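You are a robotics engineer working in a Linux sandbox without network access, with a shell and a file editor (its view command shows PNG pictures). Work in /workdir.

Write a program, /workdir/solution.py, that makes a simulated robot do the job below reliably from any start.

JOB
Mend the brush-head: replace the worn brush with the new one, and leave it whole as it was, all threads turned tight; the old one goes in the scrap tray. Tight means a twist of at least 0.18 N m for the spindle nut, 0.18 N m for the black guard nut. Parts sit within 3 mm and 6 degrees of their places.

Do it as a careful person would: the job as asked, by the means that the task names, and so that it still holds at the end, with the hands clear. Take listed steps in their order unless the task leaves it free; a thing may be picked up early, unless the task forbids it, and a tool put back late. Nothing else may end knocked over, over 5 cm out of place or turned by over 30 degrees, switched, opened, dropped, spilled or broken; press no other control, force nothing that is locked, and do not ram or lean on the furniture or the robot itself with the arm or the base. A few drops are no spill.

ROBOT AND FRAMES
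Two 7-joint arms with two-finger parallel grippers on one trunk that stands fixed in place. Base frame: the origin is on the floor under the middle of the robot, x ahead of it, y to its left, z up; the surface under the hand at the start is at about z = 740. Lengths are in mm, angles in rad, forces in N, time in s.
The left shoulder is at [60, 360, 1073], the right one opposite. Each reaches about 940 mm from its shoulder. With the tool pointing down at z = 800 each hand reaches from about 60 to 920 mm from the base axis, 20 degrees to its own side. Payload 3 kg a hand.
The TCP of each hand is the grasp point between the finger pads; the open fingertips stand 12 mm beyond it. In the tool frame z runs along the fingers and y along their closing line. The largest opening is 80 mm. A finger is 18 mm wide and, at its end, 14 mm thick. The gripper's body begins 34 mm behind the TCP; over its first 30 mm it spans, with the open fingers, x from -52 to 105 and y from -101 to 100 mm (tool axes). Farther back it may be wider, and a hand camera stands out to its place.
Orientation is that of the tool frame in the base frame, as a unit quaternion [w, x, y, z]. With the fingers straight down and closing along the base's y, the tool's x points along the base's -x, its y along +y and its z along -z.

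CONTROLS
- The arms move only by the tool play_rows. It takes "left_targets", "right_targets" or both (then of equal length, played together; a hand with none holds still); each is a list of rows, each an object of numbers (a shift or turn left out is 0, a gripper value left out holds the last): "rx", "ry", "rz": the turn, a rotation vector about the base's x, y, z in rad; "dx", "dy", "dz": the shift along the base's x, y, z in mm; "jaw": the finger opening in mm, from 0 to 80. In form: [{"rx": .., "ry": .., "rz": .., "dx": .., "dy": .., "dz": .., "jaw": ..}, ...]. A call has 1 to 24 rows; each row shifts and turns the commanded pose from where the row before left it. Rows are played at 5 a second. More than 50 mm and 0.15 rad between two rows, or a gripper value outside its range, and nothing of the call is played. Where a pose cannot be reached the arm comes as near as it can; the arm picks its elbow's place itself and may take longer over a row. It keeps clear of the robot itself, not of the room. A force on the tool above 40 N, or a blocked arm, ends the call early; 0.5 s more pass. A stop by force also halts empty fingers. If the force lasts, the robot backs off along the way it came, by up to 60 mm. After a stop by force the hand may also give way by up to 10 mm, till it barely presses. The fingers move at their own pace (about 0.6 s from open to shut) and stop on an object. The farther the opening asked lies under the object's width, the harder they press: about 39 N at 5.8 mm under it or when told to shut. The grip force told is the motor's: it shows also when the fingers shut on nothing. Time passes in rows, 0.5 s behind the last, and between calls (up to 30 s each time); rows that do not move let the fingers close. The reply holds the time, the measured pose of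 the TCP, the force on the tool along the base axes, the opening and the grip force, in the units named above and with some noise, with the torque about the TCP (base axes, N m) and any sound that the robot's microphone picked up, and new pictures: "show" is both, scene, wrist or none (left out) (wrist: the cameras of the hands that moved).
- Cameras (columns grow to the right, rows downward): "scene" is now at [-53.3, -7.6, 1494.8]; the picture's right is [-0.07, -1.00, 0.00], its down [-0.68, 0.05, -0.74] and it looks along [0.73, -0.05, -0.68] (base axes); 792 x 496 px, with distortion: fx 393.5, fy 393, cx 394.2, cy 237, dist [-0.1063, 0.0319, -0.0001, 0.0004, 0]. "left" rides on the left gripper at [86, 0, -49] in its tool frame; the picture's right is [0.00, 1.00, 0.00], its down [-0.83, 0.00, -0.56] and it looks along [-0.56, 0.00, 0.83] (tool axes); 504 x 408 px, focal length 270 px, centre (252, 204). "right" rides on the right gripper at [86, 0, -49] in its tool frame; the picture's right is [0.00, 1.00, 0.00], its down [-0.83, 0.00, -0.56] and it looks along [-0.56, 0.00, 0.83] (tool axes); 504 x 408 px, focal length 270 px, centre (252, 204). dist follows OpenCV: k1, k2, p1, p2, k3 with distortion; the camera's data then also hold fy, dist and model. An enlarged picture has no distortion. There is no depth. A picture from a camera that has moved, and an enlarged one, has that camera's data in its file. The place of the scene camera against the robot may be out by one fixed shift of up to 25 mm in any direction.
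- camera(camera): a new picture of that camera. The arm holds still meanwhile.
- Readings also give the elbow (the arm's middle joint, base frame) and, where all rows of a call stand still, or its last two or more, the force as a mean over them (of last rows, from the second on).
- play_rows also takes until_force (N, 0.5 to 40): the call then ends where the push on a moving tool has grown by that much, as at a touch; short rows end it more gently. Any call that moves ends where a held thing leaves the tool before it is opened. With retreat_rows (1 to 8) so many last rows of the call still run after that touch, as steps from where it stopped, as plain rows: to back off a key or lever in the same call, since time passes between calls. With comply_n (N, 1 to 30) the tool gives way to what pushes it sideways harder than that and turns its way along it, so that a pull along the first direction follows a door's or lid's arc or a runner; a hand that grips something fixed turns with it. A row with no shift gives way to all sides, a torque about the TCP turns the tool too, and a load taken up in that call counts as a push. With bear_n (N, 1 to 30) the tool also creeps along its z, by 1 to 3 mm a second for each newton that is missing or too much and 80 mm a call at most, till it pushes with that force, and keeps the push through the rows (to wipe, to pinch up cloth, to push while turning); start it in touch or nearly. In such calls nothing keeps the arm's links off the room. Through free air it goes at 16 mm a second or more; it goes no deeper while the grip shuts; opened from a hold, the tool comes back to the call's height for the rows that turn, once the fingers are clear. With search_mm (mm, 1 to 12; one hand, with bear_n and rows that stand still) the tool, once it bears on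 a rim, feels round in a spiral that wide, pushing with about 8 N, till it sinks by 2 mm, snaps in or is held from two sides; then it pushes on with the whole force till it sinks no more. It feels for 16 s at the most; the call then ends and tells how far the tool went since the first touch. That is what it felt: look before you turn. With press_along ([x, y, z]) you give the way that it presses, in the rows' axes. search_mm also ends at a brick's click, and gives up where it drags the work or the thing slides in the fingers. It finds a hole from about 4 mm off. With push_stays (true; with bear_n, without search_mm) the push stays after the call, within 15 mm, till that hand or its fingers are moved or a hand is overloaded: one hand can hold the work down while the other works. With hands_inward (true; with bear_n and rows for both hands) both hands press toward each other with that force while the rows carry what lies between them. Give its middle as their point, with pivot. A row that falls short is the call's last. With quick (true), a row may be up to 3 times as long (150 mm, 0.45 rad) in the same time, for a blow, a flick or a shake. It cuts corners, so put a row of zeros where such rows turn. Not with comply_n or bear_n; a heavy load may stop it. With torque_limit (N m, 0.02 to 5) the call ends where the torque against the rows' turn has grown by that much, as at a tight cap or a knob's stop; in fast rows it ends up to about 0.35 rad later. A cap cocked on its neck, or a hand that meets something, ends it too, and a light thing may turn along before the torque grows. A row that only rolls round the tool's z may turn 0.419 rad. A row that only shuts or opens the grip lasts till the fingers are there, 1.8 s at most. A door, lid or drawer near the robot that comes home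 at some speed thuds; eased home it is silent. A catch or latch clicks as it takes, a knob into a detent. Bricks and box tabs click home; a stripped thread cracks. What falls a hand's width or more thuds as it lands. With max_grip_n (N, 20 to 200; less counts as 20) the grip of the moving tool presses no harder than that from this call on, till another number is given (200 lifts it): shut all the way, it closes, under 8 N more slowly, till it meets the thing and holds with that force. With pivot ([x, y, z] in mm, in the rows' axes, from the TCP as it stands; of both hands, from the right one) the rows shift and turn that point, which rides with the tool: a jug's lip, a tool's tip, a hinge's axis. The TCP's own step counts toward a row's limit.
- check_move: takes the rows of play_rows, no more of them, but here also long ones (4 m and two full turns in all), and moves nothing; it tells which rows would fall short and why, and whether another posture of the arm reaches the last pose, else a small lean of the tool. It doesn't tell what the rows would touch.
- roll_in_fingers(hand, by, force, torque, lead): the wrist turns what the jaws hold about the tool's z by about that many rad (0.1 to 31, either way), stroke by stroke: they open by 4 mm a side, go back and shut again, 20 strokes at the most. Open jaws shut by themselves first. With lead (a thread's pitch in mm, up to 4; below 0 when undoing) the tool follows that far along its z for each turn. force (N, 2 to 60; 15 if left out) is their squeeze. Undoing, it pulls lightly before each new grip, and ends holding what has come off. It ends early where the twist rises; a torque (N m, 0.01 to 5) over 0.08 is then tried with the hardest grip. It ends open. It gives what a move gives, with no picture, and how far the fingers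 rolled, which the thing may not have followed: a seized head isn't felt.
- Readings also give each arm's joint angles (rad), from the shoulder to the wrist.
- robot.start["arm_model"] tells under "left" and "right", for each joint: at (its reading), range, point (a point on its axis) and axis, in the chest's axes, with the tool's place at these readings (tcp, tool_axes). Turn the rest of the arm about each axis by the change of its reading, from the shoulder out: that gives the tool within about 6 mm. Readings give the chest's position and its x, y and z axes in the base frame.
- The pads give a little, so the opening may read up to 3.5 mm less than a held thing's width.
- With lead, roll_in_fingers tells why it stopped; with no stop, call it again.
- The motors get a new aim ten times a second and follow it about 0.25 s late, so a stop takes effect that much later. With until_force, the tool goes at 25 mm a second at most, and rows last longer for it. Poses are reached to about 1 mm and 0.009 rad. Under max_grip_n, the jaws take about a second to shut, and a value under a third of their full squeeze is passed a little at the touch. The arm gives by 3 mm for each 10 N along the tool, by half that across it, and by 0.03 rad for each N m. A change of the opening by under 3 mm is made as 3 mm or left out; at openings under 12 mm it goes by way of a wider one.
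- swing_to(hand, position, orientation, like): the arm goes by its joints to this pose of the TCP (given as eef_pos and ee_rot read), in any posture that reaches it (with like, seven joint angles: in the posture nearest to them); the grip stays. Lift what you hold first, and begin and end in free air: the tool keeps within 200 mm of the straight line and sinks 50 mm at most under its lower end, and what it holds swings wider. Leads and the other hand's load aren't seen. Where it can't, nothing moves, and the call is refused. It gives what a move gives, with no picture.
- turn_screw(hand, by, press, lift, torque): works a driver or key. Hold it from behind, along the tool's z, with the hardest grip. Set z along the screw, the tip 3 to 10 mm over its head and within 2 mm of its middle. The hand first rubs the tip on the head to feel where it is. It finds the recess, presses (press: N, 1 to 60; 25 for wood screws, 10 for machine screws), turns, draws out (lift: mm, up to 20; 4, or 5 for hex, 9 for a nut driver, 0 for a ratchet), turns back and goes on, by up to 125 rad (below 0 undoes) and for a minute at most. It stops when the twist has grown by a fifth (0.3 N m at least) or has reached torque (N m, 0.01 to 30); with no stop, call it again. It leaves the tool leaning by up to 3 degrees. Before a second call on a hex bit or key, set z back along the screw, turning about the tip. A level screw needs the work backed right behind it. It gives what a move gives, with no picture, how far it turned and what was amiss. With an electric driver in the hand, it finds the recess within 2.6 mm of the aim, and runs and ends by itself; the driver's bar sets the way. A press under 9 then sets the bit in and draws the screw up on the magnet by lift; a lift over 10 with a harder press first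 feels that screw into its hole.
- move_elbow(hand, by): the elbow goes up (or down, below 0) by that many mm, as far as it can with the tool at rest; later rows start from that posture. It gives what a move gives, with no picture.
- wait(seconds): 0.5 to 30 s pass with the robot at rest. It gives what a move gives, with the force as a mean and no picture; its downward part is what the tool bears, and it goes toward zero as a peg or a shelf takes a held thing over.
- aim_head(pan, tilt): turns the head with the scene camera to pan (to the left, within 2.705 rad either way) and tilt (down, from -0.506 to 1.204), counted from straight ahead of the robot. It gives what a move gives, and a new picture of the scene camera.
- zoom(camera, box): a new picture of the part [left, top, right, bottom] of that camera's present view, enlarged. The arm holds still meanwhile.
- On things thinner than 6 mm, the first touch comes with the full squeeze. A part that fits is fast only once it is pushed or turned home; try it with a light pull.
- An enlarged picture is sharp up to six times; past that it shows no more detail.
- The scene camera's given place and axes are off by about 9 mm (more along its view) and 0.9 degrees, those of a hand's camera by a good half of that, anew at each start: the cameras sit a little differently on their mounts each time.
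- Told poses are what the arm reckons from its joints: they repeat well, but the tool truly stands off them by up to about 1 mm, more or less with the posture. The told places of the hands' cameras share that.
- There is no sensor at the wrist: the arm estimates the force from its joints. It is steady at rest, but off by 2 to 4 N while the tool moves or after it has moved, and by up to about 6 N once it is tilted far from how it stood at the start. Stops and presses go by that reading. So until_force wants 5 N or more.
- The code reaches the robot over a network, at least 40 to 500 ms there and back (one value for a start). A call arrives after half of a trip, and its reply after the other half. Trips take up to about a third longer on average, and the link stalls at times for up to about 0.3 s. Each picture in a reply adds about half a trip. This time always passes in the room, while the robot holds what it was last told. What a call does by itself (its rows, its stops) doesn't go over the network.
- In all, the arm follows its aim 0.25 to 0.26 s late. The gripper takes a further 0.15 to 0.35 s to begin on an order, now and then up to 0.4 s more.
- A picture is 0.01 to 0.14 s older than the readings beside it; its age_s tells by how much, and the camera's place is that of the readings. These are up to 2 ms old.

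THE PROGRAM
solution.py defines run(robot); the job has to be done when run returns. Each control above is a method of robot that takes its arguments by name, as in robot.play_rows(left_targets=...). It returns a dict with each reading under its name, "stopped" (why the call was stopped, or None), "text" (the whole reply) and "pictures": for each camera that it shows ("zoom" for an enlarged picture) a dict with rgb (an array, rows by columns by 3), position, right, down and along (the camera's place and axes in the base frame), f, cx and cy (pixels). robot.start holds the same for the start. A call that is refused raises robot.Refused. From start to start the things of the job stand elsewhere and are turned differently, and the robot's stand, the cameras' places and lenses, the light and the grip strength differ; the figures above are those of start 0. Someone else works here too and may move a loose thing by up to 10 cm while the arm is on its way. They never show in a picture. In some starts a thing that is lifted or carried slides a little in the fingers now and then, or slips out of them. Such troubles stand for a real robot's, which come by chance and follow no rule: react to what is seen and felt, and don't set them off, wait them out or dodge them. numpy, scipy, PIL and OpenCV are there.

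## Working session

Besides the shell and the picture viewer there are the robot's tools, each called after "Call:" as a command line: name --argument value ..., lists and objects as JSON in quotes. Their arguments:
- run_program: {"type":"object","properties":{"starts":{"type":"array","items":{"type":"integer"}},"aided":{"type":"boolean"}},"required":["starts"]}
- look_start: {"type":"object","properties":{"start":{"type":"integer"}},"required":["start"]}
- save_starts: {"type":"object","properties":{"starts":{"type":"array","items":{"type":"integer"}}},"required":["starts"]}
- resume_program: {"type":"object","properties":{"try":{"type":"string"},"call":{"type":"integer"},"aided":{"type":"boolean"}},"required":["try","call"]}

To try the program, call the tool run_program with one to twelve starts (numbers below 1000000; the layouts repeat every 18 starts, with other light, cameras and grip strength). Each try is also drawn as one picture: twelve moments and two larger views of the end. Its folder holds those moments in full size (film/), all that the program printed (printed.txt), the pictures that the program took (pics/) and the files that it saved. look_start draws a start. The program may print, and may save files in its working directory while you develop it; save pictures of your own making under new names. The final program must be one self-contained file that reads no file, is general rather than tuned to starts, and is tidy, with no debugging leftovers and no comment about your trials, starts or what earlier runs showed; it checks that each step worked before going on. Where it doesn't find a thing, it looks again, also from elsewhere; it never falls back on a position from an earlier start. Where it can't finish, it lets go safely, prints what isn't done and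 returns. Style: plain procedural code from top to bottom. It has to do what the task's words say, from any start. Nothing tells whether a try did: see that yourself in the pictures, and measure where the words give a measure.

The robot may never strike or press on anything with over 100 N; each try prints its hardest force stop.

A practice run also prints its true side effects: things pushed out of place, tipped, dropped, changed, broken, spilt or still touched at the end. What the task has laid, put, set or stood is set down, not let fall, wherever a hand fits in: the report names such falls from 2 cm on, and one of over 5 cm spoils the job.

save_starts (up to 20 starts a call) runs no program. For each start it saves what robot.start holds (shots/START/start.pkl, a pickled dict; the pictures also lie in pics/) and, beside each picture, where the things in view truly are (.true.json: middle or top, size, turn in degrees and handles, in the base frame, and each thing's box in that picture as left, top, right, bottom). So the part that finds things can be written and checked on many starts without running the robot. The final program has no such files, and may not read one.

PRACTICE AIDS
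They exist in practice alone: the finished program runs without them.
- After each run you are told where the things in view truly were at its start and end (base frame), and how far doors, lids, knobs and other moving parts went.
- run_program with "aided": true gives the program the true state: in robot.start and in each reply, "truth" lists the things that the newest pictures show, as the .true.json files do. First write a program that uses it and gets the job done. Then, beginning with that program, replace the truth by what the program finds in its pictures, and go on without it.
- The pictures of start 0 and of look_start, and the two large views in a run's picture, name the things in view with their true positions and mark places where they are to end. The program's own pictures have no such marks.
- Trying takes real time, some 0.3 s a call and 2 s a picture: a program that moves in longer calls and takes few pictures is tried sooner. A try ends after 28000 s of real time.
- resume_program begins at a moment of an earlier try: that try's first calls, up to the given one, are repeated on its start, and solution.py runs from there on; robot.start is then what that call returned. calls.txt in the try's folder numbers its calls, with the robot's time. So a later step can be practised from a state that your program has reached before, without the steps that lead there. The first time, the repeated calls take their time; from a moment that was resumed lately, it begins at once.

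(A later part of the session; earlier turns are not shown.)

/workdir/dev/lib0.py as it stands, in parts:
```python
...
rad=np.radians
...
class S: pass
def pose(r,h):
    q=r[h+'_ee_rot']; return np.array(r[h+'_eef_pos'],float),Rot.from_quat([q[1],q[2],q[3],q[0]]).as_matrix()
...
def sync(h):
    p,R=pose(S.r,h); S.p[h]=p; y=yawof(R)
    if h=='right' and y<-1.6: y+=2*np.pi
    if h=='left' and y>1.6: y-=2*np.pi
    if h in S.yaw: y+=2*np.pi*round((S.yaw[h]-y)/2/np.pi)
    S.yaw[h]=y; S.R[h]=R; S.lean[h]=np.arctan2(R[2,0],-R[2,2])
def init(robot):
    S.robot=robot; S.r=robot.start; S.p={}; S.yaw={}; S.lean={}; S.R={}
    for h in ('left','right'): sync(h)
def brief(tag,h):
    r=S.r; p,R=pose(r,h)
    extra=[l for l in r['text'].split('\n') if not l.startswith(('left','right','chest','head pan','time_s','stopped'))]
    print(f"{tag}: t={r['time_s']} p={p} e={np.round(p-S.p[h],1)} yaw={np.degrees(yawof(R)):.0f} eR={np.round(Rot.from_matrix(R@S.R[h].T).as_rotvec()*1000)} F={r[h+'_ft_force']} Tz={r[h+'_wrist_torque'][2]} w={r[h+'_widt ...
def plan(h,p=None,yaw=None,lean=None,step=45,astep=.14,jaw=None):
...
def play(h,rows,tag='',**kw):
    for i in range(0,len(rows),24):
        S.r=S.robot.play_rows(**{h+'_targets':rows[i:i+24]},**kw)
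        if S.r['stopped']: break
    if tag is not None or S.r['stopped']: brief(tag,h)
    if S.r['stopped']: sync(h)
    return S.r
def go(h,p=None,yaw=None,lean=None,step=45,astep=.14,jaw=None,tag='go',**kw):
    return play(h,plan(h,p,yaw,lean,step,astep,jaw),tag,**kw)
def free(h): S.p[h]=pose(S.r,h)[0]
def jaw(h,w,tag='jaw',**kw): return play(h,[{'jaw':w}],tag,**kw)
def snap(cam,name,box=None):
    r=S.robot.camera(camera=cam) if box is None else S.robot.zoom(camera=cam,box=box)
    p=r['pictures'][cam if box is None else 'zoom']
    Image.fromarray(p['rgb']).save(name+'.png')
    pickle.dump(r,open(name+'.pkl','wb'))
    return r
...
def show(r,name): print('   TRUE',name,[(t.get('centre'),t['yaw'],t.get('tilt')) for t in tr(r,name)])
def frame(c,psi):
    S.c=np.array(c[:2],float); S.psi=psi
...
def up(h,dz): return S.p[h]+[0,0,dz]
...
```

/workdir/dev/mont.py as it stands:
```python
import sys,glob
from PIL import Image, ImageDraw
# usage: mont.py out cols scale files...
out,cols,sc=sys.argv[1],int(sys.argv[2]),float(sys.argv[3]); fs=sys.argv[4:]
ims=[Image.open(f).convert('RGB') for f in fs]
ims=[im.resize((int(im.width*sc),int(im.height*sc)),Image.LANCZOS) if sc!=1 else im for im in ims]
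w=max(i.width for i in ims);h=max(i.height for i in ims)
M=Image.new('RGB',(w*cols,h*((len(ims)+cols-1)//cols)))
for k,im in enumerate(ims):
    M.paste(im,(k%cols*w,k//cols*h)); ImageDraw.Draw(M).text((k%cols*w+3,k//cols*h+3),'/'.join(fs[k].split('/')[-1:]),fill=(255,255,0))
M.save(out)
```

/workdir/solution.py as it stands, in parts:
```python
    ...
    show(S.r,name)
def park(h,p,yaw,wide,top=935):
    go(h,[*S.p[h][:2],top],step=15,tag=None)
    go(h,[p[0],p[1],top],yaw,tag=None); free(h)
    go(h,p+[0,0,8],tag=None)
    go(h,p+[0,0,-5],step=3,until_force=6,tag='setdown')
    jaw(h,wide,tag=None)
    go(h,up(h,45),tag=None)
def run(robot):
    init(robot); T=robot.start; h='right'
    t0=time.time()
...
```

Call:
run_program --starts '[2]' --aided true

```text
start 2: the program ran to its end; ended at 355 s after 187 calls; force stops 0; side effects: none; picture: runs/006_start2/film.png
truly, at the start (base frame, mm): new brush middle [630.0, 284.0, 766.0], turned 67.0 degrees; green brush middle [626.0, 10.0, 840.0], turned -89.0 degrees; steel flange middle [626.0, 10.0, 859.0], turned -89.0 degrees; brush guard middle [626.0, 10.0, 891.0], turned -89.0 degrees; spindle nut middle [626.0, 10.0, 872.0], turned -89.0 degrees; black guard nut middle [624.0, 88.0, 897.0], turned -89.0 degrees; black guard nut middle [628.0, -68.0, 897.0], turned -89.0 degrees; worn brush middle [626.0, 10.0, 800.0], turned -89.0 degrees; scrap tray top [708.0, -268.0, 756.0], turned -89.0 degrees; scrap tray middle [708.0, -268.0, 764.0], turned -89.0 degrees; polisher gearbox middle [626.0, 10.0, 826.0], turned -89.0 degrees; brush-head leaflet middle [885.0, 262.0, 873.0], turned -89.0 degrees; polisher kit board middle [631.0, 10.0, 751.0], turned -89.0 degrees
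truly, at the end (base frame, mm): new brush middle [630.0, 284.0, 766.0], turned 67.0 degrees; green brush middle [626.0, 10.0, 840.0], turned -89.0 degrees; steel flange middle [626.0, 10.0, 859.0], turned -89.0 degrees; brush guard middle [430.0, -213.0, 747.0], turned -89.0 degrees; spindle nut middle [538.0, -122.0, 759.0], turned -22.0 degrees; black guard nut middle [425.0, 17.0, 747.0], turned 66.0 degrees; black guard nut middle [427.0, -53.0, 747.0], turned -11.0 degrees; worn brush middle [626.0, 10.0, 800.0], turned -89.0 degrees; scrap tray top [708.0, -268.0, 756.0], turned -89.0 degrees; polisher gearbox middle [626.0, 10.0, 826.0], turned -89.0 degrees; polisher kit board middle [631.0, 10.0, 751.0], turned -89.0 degrees; scrap tray middle [708.0, -268.0, 764.0], turned -89.0 degrees; brush-head leaflet middle [885.0, 262.0, 873.0], turned -89.0 degrees
  1.5] yaw=-150 eR=[ 1. -4.  2.] F=[-0.6 0.2 2.1] Tz=-0.01 w=29.2 g=40 j7=-2.54  
turn: t=272.6 p=[626.    9.6 881.4] e=[ 0.  -0.4  1. ] yaw=-150 eR=[-1. -2.  2.] F=[-0.8 0.4 3.2] Tz=0.02 w=29.2 g=41 j7=-2.54  
turn: t=280.7 p=[626.5   9.8 882.4] e=[ 0.5 -0.2  1.1] yaw=-150 eR=[ 2. -6.  2.] F=[3.2 0.2 1.3] Tz=0.2 w=29.2 g=41 j7=-2.54  
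turn: t=288.8 p=[626.4  10.1 883.7] e=[0.4 0.1 1.5] yaw=-150 eR=[ 1. -2.  7.] F=[-0.4 -0.4 2.5] Tz=-0.02 w=29.2 g=41 j7=-2.54  
turn: t=297.2 p=[626.5   9.8 884.1] e=[ 0.5 -0.2  0.9] yaw=-150 eR=[ 1. -2.  2.] F=[3.7 1.2 2.1] Tz=0.12 w=29.2 g=41 j7=-2.54  
pull: t=298.0 p=[626.5   9.8 884.1] e=[ 0.5 -0.2 -2.1] yaw=-150 eR=[ 1. -2.  2.] F=[4.8 2.3 -3.8] Tz=0.12 w=29.2 g=41 j7=-2.54  
turn: t=307.1 p=[626.    9.7 885.2] e=[ 0.  -0.3  1.1] yaw=-150 eR=[ 1. -2. -2.] F=[-0.6 -1.5 2.3] Tz=-0.03 w=29.2 g=41 j7=-2.53  
pull: t=307.9 p=[625.9   9.6 885.5] e=[-0.1 -0.4 -1.6] yaw=-150 eR=[ 1. -2. -2.] F=[0.4 0.6 -4.4] Tz=-0.04 w=29.2 g=41 j7=-2.53  
turn: t=317.1 p=[626.1  10.1 886. ] e=[0.1 0.1 0.9] yaw=-150 eR=[0. 0. 5.] F=[1.5 0.8 1.9] Tz=0.04 w=29.2 g=40 j7=-2.54  
pull: t=317.9 p=[626.2   9.9 887.7] e=[ 0.2 -0.1 -0.4] yaw=-150 eR=[-1.  2.  2.] F=[0.8 -0.2 -1.7] Tz=0.02 w=29.2 g=40 j7=-2.54  
turn: t=327.1 p=[626.   10.  886.2] e=[0.  0.  0.2] yaw=-150 eR=[-1. -2.  5.] F=[-0.2 -0.1 0.0] Tz=0.09 w=29.2 g=42 j7=-2.54  
pull: t=328.0 p=[626.2   9.8 888.5] e=[ 0.2 -0.2 -0.5] yaw=-150 eR=[ 1. -4.  2.] F=[-0.3 -0.4 -1.9] Tz=0.02 w=29.2 g=41 j7=-2.54  
turn: t=337.1 p=[625.6   9.5 886.8] e=[-0.4 -0.5 -0.1] yaw=-150 eR=[-4.  1.  5.] F=[-0.9 -0.5 -0.3] Tz=0.01 w=29.2 g=41 j7=-2.54  
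pull: t=337.9 p=[625.9   9.7 889.7] e=[-0.1 -0.3 -0.2] yaw=-150 eR=[-4.  1.  2.] F=[1.1 -0.7 -0.8] Tz=-0.17 w=29.2 g=41 j7=-2.54  
   TRUE spindle nut [([626.0, 10.0, 883.0], 98.0, 0)]
go: t=339.0 p=[626.6   9.3 910.1] e=[ 0.6 -0.7  0.2] yaw=-150 eR=[-2.  1.  2.] F=[0.3 -0.4 -1.1] Tz=0.12 w=29.2 g=41 j7=-2.55  
setdown: t=347.2 p=[ 538.3 -121.3  765.7] e=[0.  0.3 5.2] yaw=90 eR=[4. 1. 6.] F=[-0.5 0.1 2.0] Tz=-0.04 w=29.2 g=41 j7=-0.43 stopped in row 5 (right hand): the force on the tool changed by as much as was asked; the commanded pose now lies on the row's line as far along as the tool got 
go: t=351.1 p=[ 538.2 -121.8  940.8] e=[-0.1 -0.5  0.1] yaw=90 eR=[-0.  1. -0.] F=[0.8 0.7 -1.2] Tz=-0.02 w=44.3 g=0 j7=-0.67  
go: t=354.2 p=[626.5   9.3 915.9] e=[ 0.5 -0.7  0.9] yaw=1 eR=[-0.  6. -3.] F=[-1.0 -1.7 0.0] Tz=0.08 w=44.3 g=0 j7=0.88  
real 668.9128501415253
```

```bash
cd /workdir; d=$(ls -d runs/* | tail -1); cut -c1-190 $d/printed.txt | grep -v '^go' | awk 'NR<32 || /real|pull|setdown|jaw/ || NR>60'; cd $d;  python3 ../../dev/mont.py /tmp/a.png 4 0.75 c?.png held0.png parked0.png guard?.png snut0.png held2.png parked2.png flange0z.png
```

```text
view: t=2.4 p=[ 567.1   -8.9 1024. ] e=[-0.3 -0.9  0. ] yaw=-0 eR=[ 0.  0. -2.] F=[-0.1 0.8 -1.1] Tz=0.07 w=79.9 g=0 j7=0.65  
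view: t=4.8 p=[626.7 -67.8 943.6] e=[-0.7  0.2 -0.4] yaw=-0 eR=[ 0.  0. -2.] F=[1.2 -0.2 -0.4] Tz=0.02 w=79.9 g=0 j7=0.54  
view: t=8.3 p=[627.1 -67.3 943.7] e=[-0.3  0.7 -0.3] yaw=90 eR=[-4. -4.  3.] F=[-0.1 -0.7 -0.5] Tz=0.15 w=79.9 g=0 j7=-0.95  
view: t=11.9 p=[626.9 -68.2 944.4] e=[-0.5 -0.2  0.4] yaw=-180 eR=[-0. -2.  0.] F=[0.1 0.3 -0.3] Tz=0.11 w=79.9 g=0 j7=-2.42  
view: t=14.1 p=[616.8 -68.4 954.5] e=[-0.6 -0.4  0.5] yaw=180 eR=[ 4. -0. -0.] F=[1.0 -0.8 -0.1] Tz=0.23 w=79.9 g=0 j7=-1.21  
view: t=15.5 p=[616.9  10.2 984.2] e=[-0.5  0.2  0.2] yaw=180 eR=[ 2.  6. -4.] F=[-0.4 -1.2 -0.8] Tz=0.16 w=79.9 g=0 j7=-1.38  
real 14.898170709609985
down: t=25.4 p=[627.3 -68.1 903.9] e=[-0.1 -0.1  0.4] yaw=-60 eR=[-1.  3.  2.] F=[-0.5 0.4 0.6] Tz=0.03 w=33.8 g=0 j7=1.52  
grip: t=26.7 p=[627.5 -68.  904.2] e=[ 0.1 -0.   0.7] yaw=-60 eR=[-1.  3. -0.] F=[0.7 0.7 0.6] Tz=0.03 w=25.9 g=40 j7=1.52  
break: t=27.5 p=[627.5 -68.  904.2] e=[ 0.1 -0.   0.7] yaw=-58 eR=[-1.  3. -1.] F=[-1.6 -0.6 0.9] Tz=-0.21 w=25.9 g=41 j7=1.48  
   TRUE black guard nut [([624.0, 88.0, 897.0], -89.0, 0), ([627.0, -68.0, 897.0], -86.0, 0)]
break: t=28.3 p=[627.5 -68.1 904.2] e=[ 0.1 -0.1  0.7] yaw=-56 eR=[-2.  1. -2.] F=[-1.4 0.4 1.3] Tz=-0.23 w=25.9 g=41 j7=1.45  
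   TRUE black guard nut [([624.0, 88.0, 897.0], -89.0, 0), ([627.0, -68.0, 897.0], -84.0, 0)]
break: t=29.1 p=[627.5 -68.1 904.2] e=[ 0.1 -0.1  0.7] yaw=-53 eR=[-2.  1. -2.] F=[-1.7 -0.8 1.4] Tz=-0.06 w=25.9 g=41 j7=1.41  
   TRUE black guard nut [([624.0, 88.0, 897.0], -89.0, 0), ([627.0, -68.0, 897.0], -82.0, 0)]
break: t=30.1 p=[627.5 -68.1 904.2] e=[ 0.1 -0.1  0.7] yaw=-51 eR=[ 4.  3. -2.] F=[-0.6 0.6 1.0] Tz=0.04 w=25.9 g=41 j7=1.37  
   TRUE black guard nut [([624.0, 88.0, 897.0], -89.0, 0), ([627.0, -68.0, 897.0], -79.0, 0)]
turn: t=33.1 p=[627.1 -68.5 904.9] e=[-0.3 -0.5  1.4] yaw=-150 eR=[-3. -3.  9.] F=[-1.1 -3.2 1.8] Tz=-0.03 w=25.4 g=41 j7=-2.84  
turn: t=42.0 p=[627.9 -68.1 905.9] e=[ 0.5 -0.1  1.6] yaw=-150 eR=[6. 2. 2.] F=[-0.2 -1.1 1.4] Tz=0.0 w=25.4 g=42 j7=-2.83  
turn: t=50.1 p=[627.8 -68.  906.9] e=[ 0.4 -0.   1.9] yaw=-149 eR=[ 0.  0. 10.] F=[2.2 1.4 0.6] Tz=-0.02 w=25.4 g=41 j7=-2.84  
turn: t=58.1 p=[627.3 -68.3 907.3] e=[-0.1 -0.3  1.5] yaw=-150 eR=[4. 1. 5.] F=[-0.4 -0.6 2.7] Tz=-0.04 w=25.4 g=41 j7=-2.82  
turn: t=66.2 p=[627.8 -67.9 908.5] e=[0.4 0.1 2. ] yaw=-150 eR=[0. 0. 7.] F=[1.6 -0.4 0.3] Tz=-0.04 w=25.4 g=40 j7=-2.81  
turn: t=74.5 p=[627.6 -68.4 908.6] e=[ 0.2 -0.4  1.4] yaw=-150 eR=[-1. -2.  9.] F=[-0.3 0.8 0.0] Tz=0.19 w=25.4 g=41 j7=-2.81  
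turn: t=82.7 p=[627.7 -68.1 909.5] e=[ 0.3 -0.1  1.5] yaw=-150 eR=[ 2. -1.  3.] F=[-0.6 -1.4 2.9] Tz=0.03 w=25.4 g=41 j7=-2.80  
pull: t=83.5 p=[627.7 -68.  909.8] e=[ 0.3 -0.  -1.2] yaw=-150 eR=[ 2. -1.  0.] F=[0.7 -0.1 -4.5] Tz=0.04 w=25.4 g=41 j7=-2.80  
turn: t=92.6 p=[627.6 -67.9 910.7] e=[0.2 0.1 2. ] yaw=-150 eR=[ 3. -3.  9.] F=[3.0 0.8 1.0] Tz=-0.03 w=25.4 g=41 j7=-2.79  
pull: t=93.4 p=[627.5 -67.9 912.7] e=[0.1 0.1 1. ] yaw=-150 eR=[ 2. -1.  5.] F=[-0.6 -1.1 -1.8] Tz=0.09 w=25.4 g=41 j7=-2.79  
turn: t=102.7 p=[628.1 -67.6 910.8] e=[0.7 0.4 1.3] yaw=-150 eR=[3. 3. 7.] F=[1.8 -0.5 2.1] Tz=-0.01 w=26.7 g=41 j7=-2.80  
pull: t=103.5 p=[627.8 -67.7 913. ] e=[0.4 0.3 0.5] yaw=-150 eR=[1. 4. 2.] F=[-0.7 -0.5 -2.2] Tz=0.1 w=26.7 g=41 j7=-2.79  
turn: t=112.9 p=[627.7 -68.2 911.7] e=[ 0.3 -0.2  1.5] yaw=-150 eR=[-1.  2.  0.] F=[-0.3 -0.5 2.0] Tz=0.12 w=26.5 g=41 j7=-2.78  
pull: t=113.7 p=[627.5 -68.2 914.7] e=[ 0.1 -0.2  1.5] yaw=-150 eR=[-1.  4.  0.] F=[0.6 -0.6 -1.3] Tz=0.02 w=26.5 g=41 j7=-2.79  
setdown: t=122.8 p=[426.7 -53.5 755.3] e=[-0.4 -0.   6.8] yaw=90 eR=[-0. -3.  3.] F=[0.4 0.3 1.5] Tz=0.0 w=26.5 g=41 j7=-0.30 stopped in row 5 (right hand): the force on the tool changed by 
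real 232.5136730670929
pull: t=191.9 p=[624.   87.3 908.2] e=[-0.6 -0.7 -2.8] yaw=-96 eR=[ -5.  -6. 947.] F=[-1.1 1.3 -4.3] Tz=0.18 w=26.7 g=41 j7=-3.44  
pull: t=201.4 p=[624.2  87.5 909.1] e=[-0.4 -0.5 -2.6] yaw=-96 eR=[ -3.  -3. 948.] F=[0.0 1.6 -2.9] Tz=0.0 w=26.7 g=41 j7=-3.44  
pull: t=211.2 p=[624.4  87.2 911.8] e=[-0.2 -0.8 -0.7] yaw=-96 eR=[ -1.  -5. 945.] F=[-0.7 -0.8 -1.6] Tz=0.13 w=26.7 g=41 j7=-3.44  
setdown: t=218.9 p=[425.3  16.7 752.5] e=[-0.6  0.2  4. ] yaw=144 eR=[  1.   1. 947.] F=[0.0 0.3 1.4] Tz=-0.01 w=26.7 g=41 j7=-0.94 stopped in row 5 (right hand): the force on the tool chang
jaw: t=228.2 p=[626.2   8.9 895.5] e=[ 0.2 -1.1 -0.5] yaw=91 eR=[-2.  3. -0.] F=[-0.5 0.3 0.1] Tz=-0.01 w=47.8 g=41 j7=-0.57  
setdown: t=236.3 p=[ 430.5 -213.6  752.4] e=[ 0.6 -0.1  5.4] yaw=91 eR=[-2. -0. -0.] F=[0.0 -0.9 0.9] Tz=0.0 w=47.8 g=41 j7=-0.30 stopped in row 5 (right hand): the force on the tool changed
   TRUE brush guard [([430.0, -213.0, 747.0], -89.0, 0)]
down: t=248.5 p=[626.   10.1 879.2] e=[0.  0.1 0.7] yaw=-60 eR=[ 1.  2. -2.] F=[0.7 0.3 0.0] Tz=0.02 w=39.7 g=0 j7=1.87  
grip: t=249.7 p=[625.9   9.9 879.1] e=[-0.1 -0.1  0.6] yaw=-60 eR=[ 1.  2. -3.] F=[-1.2 -1.2 1.1] Tz=-0.14 w=30.0 g=41 j7=1.87  
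break: t=250.5 p=[625.9   9.9 879.1] e=[-0.1 -0.1  0.6] yaw=-58 eR=[ 1.  2. -3.] F=[0.8 0.4 0.1] Tz=-0.14 w=30.0 g=41 j7=1.83  
   TRUE spindle nut [([626.0, 10.0, 872.0], -86.0, 0)]
break: t=251.4 p=[625.9   9.9 879.1] e=[-0.1 -0.1  0.6] yaw=-55 eR=[ 1.  2. -0.] F=[0.0 -1.0 1.0] Tz=-0.08 w=30.0 g=41 j7=1.79  
   TRUE spindle nut [([626.0, 10.0, 872.0], -83.0, 0)]
break: t=252.2 p=[625.8   9.9 879.1] e=[-0.2 -0.1  0.6] yaw=-53 eR=[1. 2. 1.] F=[2.2 1.3 1.0] Tz=-0.02 w=30.0 g=40 j7=1.76  
   TRUE spindle nut [([626.0, 10.0, 872.0], -81.0, 0)]
break: t=253.0 p=[625.8   9.9 879.1] e=[-0.2 -0.1  0.6] yaw=-51 eR=[ 1.  2. -2.] F=[0.9 1.4 0.5] Tz=-0.04 w=30.0 g=41 j7=1.72  
   TRUE spindle nut [([626.0, 10.0, 872.0], -79.0, 0)]
turn: t=256.1 p=[626.5   9.9 880.3] e=[ 0.5 -0.1  1.8] yaw=-150 eR=[ 3. -3.  5.] F=[-1.4 -0.6 2.1] Tz=0.06 w=29.2 g=41 j7=-2.54  
turn: t=264.4 p=[626.4   9.9 880.9] e=[ 0.4 -0.1  1.5] yaw=-150 eR=[ 1. -4.  2.] F=[-0.6 0.2 2.1] Tz=-0.01 w=29.2 g=40 j7=-2.54  
turn: t=272.6 p=[626.    9.6 881.4] e=[ 0.  -0.4  1. ] yaw=-150 eR=[-1. -2.  2.] F=[-0.8 0.4 3.2] Tz=0.02 w=29.2 g=41 j7=-2.54  
turn: t=280.7 p=[626.5   9.8 882.4] e=[ 0.5 -0.2  1.1] yaw=-150 eR=[ 2. -6.  2.] F=[3.2 0.2 1.3] Tz=0.2 w=29.2 g=41 j7=-2.54  
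turn: t=288.8 p=[626.4  10.1 883.7] e=[0.4 0.1 1.5] yaw=-150 eR=[ 1. -2.  7.] F=[-0.4 -0.4 2.5] Tz=-0.02 w=29.2 g=41 j7=-2.54  
turn: t=297.2 p=[626.5   9.8 884.1] e=[ 0.5 -0.2  0.9] yaw=-150 eR=[ 1. -2.  2.] F=[3.7 1.2 2.1] Tz=0.12 w=29.2 g=41 j7=-2.54  
pull: t=298.0 p=[626.5   9.8 884.1] e=[ 0.5 -0.2 -2.1] yaw=-150 eR=[ 1. -2.  2.] F=[4.8 2.3 -3.8] Tz=0.12 w=29.2 g=41 j7=-2.54  
turn: t=307.1 p=[626.    9.7 885.2] e=[ 0.  -0.3  1.1] yaw=-150 eR=[ 1. -2. -2.] F=[-0.6 -1.5 2.3] Tz=-0.03 w=29.2 g=41 j7=-2.53  
pull: t=307.9 p=[625.9   9.6 885.5] e=[-0.1 -0.4 -1.6] yaw=-150 eR=[ 1. -2. -2.] F=[0.4 0.6 -4.4] Tz=-0.04 w=29.2 g=41 j7=-2.53  
turn: t=317.1 p=[626.1  10.1 886. ] e=[0.1 0.1 0.9] yaw=-150 eR=[0. 0. 5.] F=[1.5 0.8 1.9] Tz=0.04 w=29.2 g=40 j7=-2.54  
pull: t=317.9 p=[626.2   9.9 887.7] e=[ 0.2 -0.1 -0.4] yaw=-150 eR=[-1.  2.  2.] F=[0.8 -0.2 -1.7] Tz=0.02 w=29.2 g=40 j7=-2.54  
turn: t=327.1 p=[626.   10.  886.2] e=[0.  0.  0.2] yaw=-150 eR=[-1. -2.  5.] F=[-0.2 -0.1 0.0] Tz=0.09 w=29.2 g=42 j7=-2.54  
pull: t=328.0 p=[626.2   9.8 888.5] e=[ 0.2 -0.2 -0.5] yaw=-150 eR=[ 1. -4.  2.] F=[-0.3 -0.4 -1.9] Tz=0.02 w=29.2 g=41 j7=-2.54  
turn: t=337.1 p=[625.6   9.5 886.8] e=[-0.4 -0.5 -0.1] yaw=-150 eR=[-4.  1.  5.] F=[-0.9 -0.5 -0.3] Tz=0.01 w=29.2 g=41 j7=-2.54  
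pull: t=337.9 p=[625.9   9.7 889.7] e=[-0.1 -0.3 -0.2] yaw=-150 eR=[-4.  1.  2.] F=[1.1 -0.7 -0.8] Tz=-0.17 w=29.2 g=41 j7=-2.54  
   TRUE spindle nut [([626.0, 10.0, 883.0], 98.0, 0)]
setdown: t=347.2 p=[ 538.3 -121.3  765.7] e=[0.  0.3 5.2] yaw=90 eR=[4. 1. 6.] F=[-0.5 0.1 2.0] Tz=-0.04 w=29.2 g=41 j7=-0.43 stopped in row 5 (right hand): the force on the tool changed by 
real 668.9128501415253
```

View /tmp/a.png

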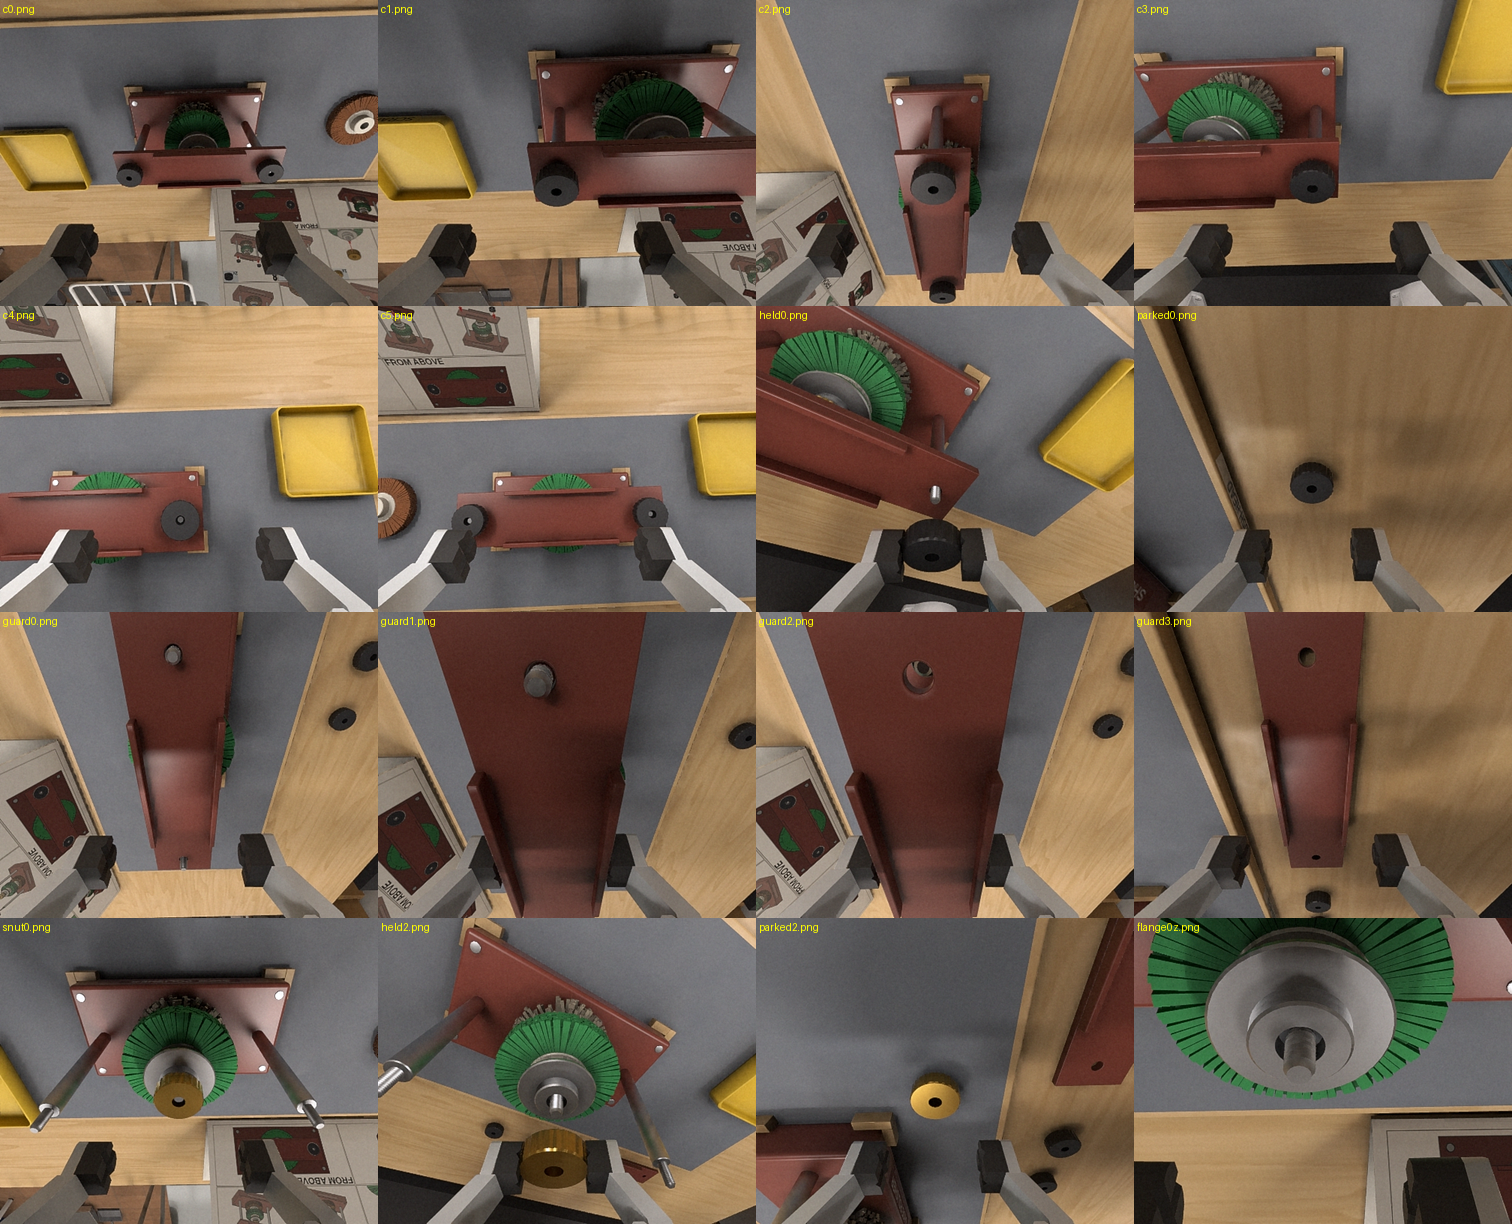

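```bash
cd /workdir
cd runs/006_start2; python3 -c "
import pickle,numpy as np
for n in ['c0','c1','c2','c3','c4','c5','held0','parked0','guard0','snut0','flange0']:
    r=pickle.load(open(n+'.pkl','rb'))
    print(n,r['right_joint angles'],r['right_elbow'],r.get(\"right joints allow a turn about the tool's z of\"))
"; grep -n "short\|limit" printed.txt | head -5 | cut -c1-400; sed -n 45,50p printed.txt | cut -c1-300; python3 - <<'EOF'
import pickle,numpy as np
from scipy.spatial.transform import Rotation as Rot
np.set_printoptions(suppress=True,precision=4)
for n in ['c0','c1','c2','c3','c4','c5']:
    r=pickle.load(open(n+'.pkl','rb')); p=r['pictures']['right']
    q=r['right_ee_rot']; R=Rot.from_quat([q[1],q[2],q[3],q[0]]).as_matrix()
    print(R.T@(p['position']-r['right_eef_pos']),R.T@p['right'],R.T@p['along'],p['f'])
EOF
```

```text
   TRUE black guard nut [([624.0, 88.0, 897.0], -82.0, 0), ([427.0, -53.0, 747.0], -11.0, 0)]
break: t=137.2 p=[624.2  87.8 902.9] e=[-0.4 -0.2 -0.6] yaw=3 eR=[  0.   0. 941.] F=[-2.1 -1.5 1.2] Tz=-0.34 w=27.0 g=42 j7=0.93  
   TRUE black guard nut [([624.0, 88.0, 897.0], -80.0, 0), ([427.0, -53.0, 747.0], -11.0, 0)]
turn: t=140.3 p=[623.9  87.3 903.8] e=[-0.7 -0.7  0.3] yaw=-96 eR=[ -1.  -3. 950.] F=[-3.8 -0.3 1.1] Tz=0.0 w=27.0 g=41 j7=-3.44  
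turn: t=148.8 p=[624.1  87.5 904.4] e=[-0.5 -0.5  0.1] yaw=-96 eR=[ -5.  -6. 950.] F=[-1.7 0.2 3.1] Tz=0.01 w=27.0 g=41 j7=-3.44  
turn: t=156.9 p=[624.1  87.3 905.7] e=[-0.5 -0.7  0.7] yaw=-96 eR=[ -5.  -4. 945.] F=[-2.0 -0.5 2.3] Tz=0.18 w=27.0 g=41 j7=-3.44  Traceback (most recent call last):
  File "<string>", line 5, in <module>
    print(n,r['right_joint angles'],r['right_elbow'],r.get("right joints allow a turn about the tool's z of"))
            ~^^^^^^^^^^^^^^^^^^^^^^
KeyError: 'right_joint angles'
Traceback (most recent call last):
  File "<stdin>", line 6, in <module>
KeyError: 'right_ee_rot'
```

```bash
cd /workdir/runs/006_start2; python3 -c "
import pickle,numpy as np
r=pickle.load(open('c0.pkl','rb')); print(r.keys()); print(r['text']); print({k:v for k,v in r['pictures']['right'].items() if k!='rgb'})
"; sed -n 36,43p printed.txt | cut -c1-260
```

```text
dict_keys(['stopped', 'text', 'taken', 'truth', 'pictures'])
taken
{'position': array([ 480.8,   -8.7, 1073.3]), 'right': array([0.0013, 1.    , 0.0015]), 'down': array([ 0.8264, -0.0019,  0.5631]), 'along': array([ 5.631e-01,  5.000e-04, -8.264e-01]), 'f': 270.5, 'cx': 252.0, 'cy': 204.0, 'age_s': 0.024}
real 232.5136730670929
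go: t=126.8 p=[426.5 -54.1 949.5] e=[-0.2 -0.6 -0.8] yaw=90 eR=[ 1.  4. -0.] F=[0.2 0.2 -0.8] Tz=0.13 w=39.4 g=0 j7=-0.93  
down: t=132.7 p=[624.3  87.9 903. ] e=[-0.3 -0.1 -0.5] yaw=-6 eR=[ -4.  -3. 949.] F=[-3.6 -0.2 3.7] Tz=0.12 w=33.5 g=0 j7=1.07  
grip: t=133.9 p=[624.3  87.8 903. ] e=[-0.3 -0.2 -0.5] yaw=-6 eR=[ -2.  -4. 947.] F=[-0.3 2.0 -0.2] Tz=0.06 w=27.0 g=41 j7=1.08  
break: t=134.7 p=[624.3  87.8 903. ] e=[-0.3 -0.2 -0.5] yaw=-4 eR=[ -1.  -2. 939.] F=[1.4 3.4 0.3] Tz=-0.03 w=27.0 g=41 j7=1.05  
   TRUE black guard nut [([624.0, 88.0, 897.0], -87.0, 0), ([427.0, -53.0, 747.0], -11.0, 0)]
break: t=135.6 p=[624.3  87.8 903. ] e=[-0.3 -0.2 -0.5] yaw=-2 eR=[ -1.  -2. 939.] F=[0.4 1.1 1.1] Tz=-0.07 w=27.0 g=41 j7=1.01  
   TRUE black guard nut [([624.0, 88.0, 897.0], -85.0, 0), ([427.0, -53.0, 747.0], -11.0, 0)]
```

```bash
cd /workdir
cat > dev/vis0.py <<'EOF'
import numpy as np, cv2, pickle
from scipy.spatial.transform import Rotation as Rot
from scipy.optimize import least_squares
np.set_printoptions(suppress=True,precision=3,linewidth=200)
MOUNT=np.array([86.,0,-49])
def load(f):
    r=pickle.load(open(f,'rb')); return list(r['pictures'].values())[0]
def cam(pic,d=np.zeros(6)):
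    A=np.column_stack([pic['right'],pic['down'],pic['along']])
    u,_,vt=np.linalg.svd(A); A=u@vt
    return dict(pic,C=pic['position']+A@d[:3],A=A@Rot.from_rotvec(d[3:6]).as_matrix(),f=pic['f']*(1+(d[6] if len(d)>6 else 0)))
def proj(c,P):
    q=(np.asarray(P,float)-c['C'])@c['A']
    return np.stack([c['cx']+c['f']*q[...,0]/q[...,2],c['cy']+c['f']*q[...,1]/q[...,2]],-1)
def back(c,px,z):
    d=c['A']@[(px[0]-c['cx'])/c['f'],(px[1]-c['cy'])/c['f'],1]
    return c['C']+d*(z-c['C'][2])/d[2]
def rect(c,P,half,res):
    n=int(round(half/res)); g=np.arange(-n,n+1)*res
    X,Y=np.meshgrid(g+P[0],g+P[1])
    px=proj(c,np.stack([X,Y,np.full_like(X,P[2])],-1)).astype(np.float32)
    return cv2.remap(c['rgb'].astype(np.float32),px[...,0],px[...,1],cv2.INTER_CUBIC,borderMode=cv2.BORDER_REPLICATE)
def ringscore(c,P,rings,reach,res):
    tot=0
    for r,dz,wt in rings:
        m=int(np.ceil(r/res))+3; n=int(round(reach/res))
        im=np.log(np.maximum(rect(c,P+[0,0,dz],(n+m)*res,res),0)+15)
        im=cv2.GaussianBlur(im,(0,0),1.0)
        gx=cv2.Sobel(im,-1,1,0)/8; gy=cv2.Sobel(im,-1,0,1)/8
        a=(gx*gx-gy*gy).mean(2); b=(2*gx*gy).mean(2); g=np.sqrt((gx*gx+gy*gy).mean(2))
        s=1/(g*(g+.04)+1e-9)
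        k=np.arange(-m,m+1); X,Y=np.meshgrid(k,k); t=np.arctan2(Y,X)
        K=np.exp(-.5*((np.hypot(X,Y)-r/res)/.8)**2); K/=K.sum()
        sc=cv2.filter2D(a*s,-1,K*np.cos(2*t))+cv2.filter2D(b*s,-1,K*np.sin(2*t))
        tot=tot+wt*sc[m:-m,m:-m]
    return tot/sum(w for _,_,w in rings)
def peak(sc,P,res):
    j,i=np.unravel_index(sc.argmax(),sc.shape); n=sc.shape[0]//2
    o=np.array([i,j],float)
    if 0<i<2*n and 0<j<2*n:
        for k,v in enumerate((sc[j,i-1:i+2],sc[j-1:j+2,i])): o[k]+=.5*(v[0]-v[2])/(v[0]-2*v[1]+v[2])
    return P+np.r_[(o-n)*res,0],sc.max()
def find(c,P,rings,reach,res):
    P=np.array(P,float); return peak(ringscore(c,P,rings,reach,res),P,res)
EOF
cat > dev/c1.py <<'EOF'
import sys; sys.path.insert(0,'dev')
from vis0 import *
from PIL import Image
psi=np.radians(1)
def W(u,v,z): return np.array([626+v*np.cos(psi)+u*np.sin(psi),10+v*np.sin(psi)-u*np.cos(psi),z])
pics=[load(f'runs/006_start2/c{i}.pkl') for i in range(6)]
feats=[W(78,0,904),W(-78,0,904)]+[W(u,v,783) for u in(-91,91) for v in (-41,41)]
rows=[];obs=[]
for i,p in enumerate(pics):
    c=cam(p); row=[]
    for k,F in enumerate(feats):
        Q,s=find(c,F,[(3.2,0,1),(13.7,0,1),(14,-14,.5)] if k<2 else [(3.8,0,1)],12,.5)
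        if k<2: Q,s=find(c,Q,[(3.2,0,1)],2,.25)
        im=rect(c,Q,20,.25).clip(0,255); im=(255*(im/255)**.6).astype(np.uint8).copy(); cv2.circle(im,(80,80),1,(0,255,0)); cv2.putText(im,'%.2f'%s,(2,12),0,.4,(255,255,0)); row.append(im)
        px=proj(c,Q)
        if s>.35 and 5<px[0]<499 and 5<px[1]<403: obs.append((i,k,px))
    rows.append(np.hstack(row))
Image.fromarray(np.vstack(rows)).save('/tmp/a.png')
pickle.dump(obs,open('/tmp/obs.pkl','wb'))
def res(x):
    return np.concatenate([proj(cam(pics[i],x[:6]*[1,1,1,.01,.01,.01]),feats[k]+x[6+3*k:9+3*k])-px for i,k,px in obs]+[x*.01])
s=least_squares(res,np.zeros(24),loss='soft_l1',f_scale=.5)
print(s.x[:6]); print(s.x[6:].reshape(-1,3))
for o,r in zip(obs,s.fun[:-24].reshape(-1,2)): print(o[:2],r,end='; ')
EOF
python3 dev/c1.py
```

```text
[ 5.035 -1.639 -1.312 -0.513  1.044  0.737]
[[ 0.612  0.245  0.864]
 [-0.831  0.052  1.055]
 [ 3.443  7.262 -8.969]
 [-1.554  0.019 -0.047]
 [ 2.064  0.874  0.758]
 [ 0.129  1.768  0.383]]
(0, 0) [-0.023  0.165]; (0, 1) [-0.335 -0.166]; (0, 2) [ 4.101 -0.334]; (0, 3) [-0.029 -0.1  ]; (0, 4) [0.06  0.236]; (1, 0) [ 0.307 -0.413]; (1, 2) [0.189 1.099]; (1, 4) [-0.097 -0.25 ]; (2, 0) [-0.14   0.059]; (2, 1) [-0.218  0.051]; (2, 2) [-10.51   -0.759]; (2, 4) [-0.105  0.052]; (2, 5) [-0.193 -0.165]; (3, 0) [-0.155  0.04 ]; (3, 2) [0.795 1.033]; (3, 3) [-0.113 -0.085]; (3, 5) [-0.098  0.241]; (4, 0) [ 0.227 -0.002]; (4, 3) [-0.058  0.032]; (4, 5) [ 0.073 -0.17 ]; (5, 0) [ 0.522 -0.091]; (5, 1) [-0.209  0.101]; (5, 3) [0.225 0.112]; (5, 5) [-0.191  0.095]; 
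```

View /tmp/a.png

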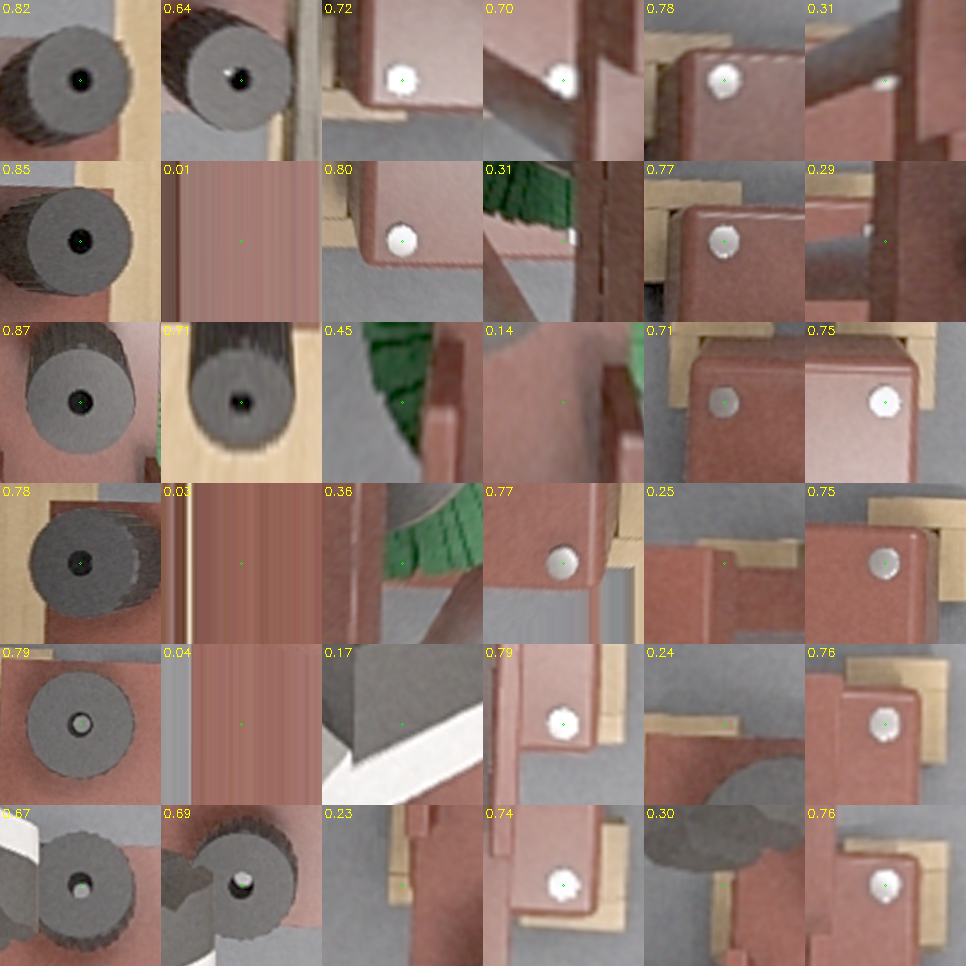

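```bash
cd /workdir
cat > dev/geo.py <<'EOF'
import sys; sys.path.insert(0,'dev')
from vis0 import *
from scipy.ndimage import map_coordinates, maximum_filter
D2=np.array([5.035,-1.639,-1.312,-.00513,.01044,.00737])
def circles(c,xy,rs,zs,top=8):
    im=cv2.GaussianBlur(np.log(c['rgb'].astype(np.float32)+15),(0,0),.8)
    gx=cv2.Sobel(im,-1,1,0)/8; gy=cv2.Sobel(im,-1,0,1)/8
    a=(gx*gx-gy*gy).mean(2); b=(2*gx*gy).mean(2); g=np.sqrt((gx*gx+gy*gy).mean(2)); s=1/(g*(g+.04)+1e-9)
    t=np.linspace(0,2*np.pi,120,endpoint=False); out=np.zeros((len(zs),len(rs)))
    for i,z in enumerate(zs):
        P=np.stack([xy[0]+rs[:,None]*np.cos(t),xy[1]+rs[:,None]*np.sin(t),np.full((len(rs),len(t)),z)],-1)
        px=proj(c,P); d=np.roll(px,-1,1)-np.roll(px,1,1); an=np.arctan2(d[...,0],-d[...,1])
        co=[px[...,1],px[...,0]]
        out[i]=(map_coordinates(a*s,co,order=1)*np.cos(2*an)+map_coordinates(b*s,co,order=1)*np.sin(2*an)).mean(1)
    m=(out==maximum_filter(out,5)); L=sorted([(out[i,j],rs[j],zs[i]) for i,j in zip(*np.nonzero(m))],reverse=True)[:top]
    return ' '.join('(r%.1f z%.1f %.2f)'%(r,z,s) for s,r,z in L)
if __name__=='__main__':
    for n in ['flange0z','held2','snut0']:
        c=cam(load(f'runs/006_start2/{n}.pkl'),D2)
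        print(n,find(c,[626,10,866],[(6.5,0,1),(13,0,1)] if n!='snut0' else [(4.2,14,1)],3,.2))
        print(circles(c,[625.9,10.1],np.arange(2,46,.2),np.arange(835,885,.3),12))
    c=cam(load(f'runs/006_start2/snut0.pkl'),D2)
    for xy in ([627.9,-67.8],[623.9,88]): print(circles(c,xy,np.arange(2,10,.2),np.arange(875,905,.3),4))
    for n in ['guard0','guard1']:
        c=cam(load(f'runs/006_start2/{n}.pkl'),D2)
        print(circles(c,[627.9,-67.8],np.arange(2,10,.2),np.arange(875,905,.3),4))
    c=cam(load(f'runs/006_start2/c4.pkl'),D2)
    print(circles(c,[627.97,-67.75],np.arange(2,16,.1),np.array([905.]),4))
EOF
python3 dev/geo.py
```

```text
flange0z (array([625.74,  10.  , 866.  ]), np.float32(0.51320374))
(r25.8 z856.9 0.73) (r25.2 z857.8 0.72) (r6.6 z865.9 0.64) (r14.0 z865.3 0.49) (r13.0 z865.6 0.47) (r3.0 z876.1 0.39) (r44.4 z842.8 0.34) (r4.0 z864.1 0.33) (r3.8 z862.9 0.33) (r5.0 z839.5 0.32) (r14.6 z868.0 0.32) (r5.8 z840.7 0.31)
held2 (array([626.271,  10.119, 866.   ]), np.float32(0.44451797))
(r25.8 z856.6 0.63) (r6.8 z865.6 0.58) (r24.8 z857.5 0.53) (r44.8 z842.2 0.48) (r25.6 z859.0 0.47) (r13.6 z867.1 0.43) (r15.2 z869.2 0.41) (r14.2 z865.3 0.39) (r12.8 z865.6 0.39) (r18.8 z865.9 0.38) (r14.2 z859.0 0.37) (r4.4 z844.9 0.34)
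snut0 (array([624.943,   9.527, 866.   ]), np.float32(0.73561585))
(r4.4 z879.1 0.68) (r2.4 z876.7 0.61) (r15.2 z879.4 0.61) (r25.6 z856.6 0.59) (r5.8 z837.7 0.48) (r45.2 z841.0 0.40) (r13.4 z881.2 0.38) (r9.8 z884.8 0.36) (r22.8 z848.8 0.33) (r15.8 z868.6 0.33) (r18.6 z875.2 0.33) (r2.0 z881.2 0.30)
(r2.0 z900.2 0.57) (r5.8 z884.6 0.41) (r2.6 z885.5 0.25) (r2.6 z896.6 0.23)
(r2.0 z899.9 0.65) (r5.8 z884.6 0.33) (r6.2 z875.6 0.21) (r3.6 z898.7 0.14)
(r3.2 z891.8 0.72) (r3.6 z887.6 0.64) (r2.0 z898.1 0.62) (r3.0 z877.7 0.41)
(r4.2 z892.1 0.58) (r3.6 z893.9 0.53) (r3.2 z897.5 0.50) (r3.8 z890.3 0.49)
(r3.4 z905.0 0.82) (r2.0 z905.0 0.80) (r13.1 z905.0 0.63) (r15.9 z905.0 0.19)
```

```bash
cd /workdir
python3 - <<'EOF'
import re
s=open('/workdir/dev/lib0.py').read()
s=s.replace("""j7={r[h+'_joint angles'][6]:.2f} {r['stopped'] or ''} {extra or ''}""","""q={np.round(r[h+'_joint angles'],1)} {(r['stopped'] or '')[:75]} {extra or ''}""")
s=s.replace("""    if tag is not None or S.r['stopped']: brief(tag,h)
    if S.r['stopped']: sync(h)""","""    p,R=pose(S.r,h); off=np.linalg.norm(p-S.p[h])>8 or Rot.from_matrix(R@S.R[h].T).magnitude()>.06
    if tag is not None or S.r['stopped'] or off: brief(tag,h)
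    if S.r['stopped'] or off: sync(h)""")
s+='''
def park(h,p,yaw,wide,top=935):
    go(h,[*S.p[h][:2],top],step=15,tag=None)
    go(h,[p[0],p[1],top],yaw,tag=None); free(h)
    go(h,p+[0,0,8],tag=None)
    go(h,p+[0,0,-5],step=3,until_force=6,tag='setdown')
    jaw(h,wide,tag=None)
    go(h,up(h,45),tag=None)
'''
open('/workdir/dev/lib0.py','w').write(s)
EOF
cat > dev/t1.py <<'EOF'
def run(robot):
    init(robot); h='right'
    frame([626,10],rad(1))
    go('left',[450,480,1100])
    go(h,W(0,0,870.5),step=15)
    jaw(h,0,max_grip_n=40); snap(h,'flange1')
    go(h,up(h,25),step=8); snap(h,'flange2'); show(S.r,'steel flange')
    park(h,W(160,40,768.5),rad(90),44); snap(h,'flange3'); show(S.r,'steel flange')
    go(h,up(h,130))
    go(h,W(0,0,930),S.psi+rad(180),rad(45)); free(h); snap(h,'green0')
    go(h,W(0,0,900)); free(h); snap(h,'green1')
    go(h,W(0,0,858),step=5,until_force=6); snap(h,'green2'); snap('scene','green2s',[315,195,447,295])
    jaw(h,0); snap(h,'green3')
    go(h,up(h,60),step=8); snap(h,'green4'); show(S.r,'green brush')
    park(h,W(290,-80,784),S.psi+rad(180),44,top=950); snap(h,'green5'); show(S.r,'green brush')
    go(h,up(h,110))
    go(h,W(0,0,930)); free(h); snap(h,'spacer0')
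    go(h,W(0,0,880)); free(h); snap(h,'spacer1'); show(S.r,'blue spacer')
    print([t for t in S.r['truth'] if 'spacer' in t['name']])
    go(h,W(0,0,830),step=5,until_force=6); snap(h,'spacer2')
    go(h,W(0,0,800),step=3,until_force=6)
    go(h,up(h,80))
EOF
cat dev/lib0.py dev/t1.py > solution.py
```

```text
(no output)
```

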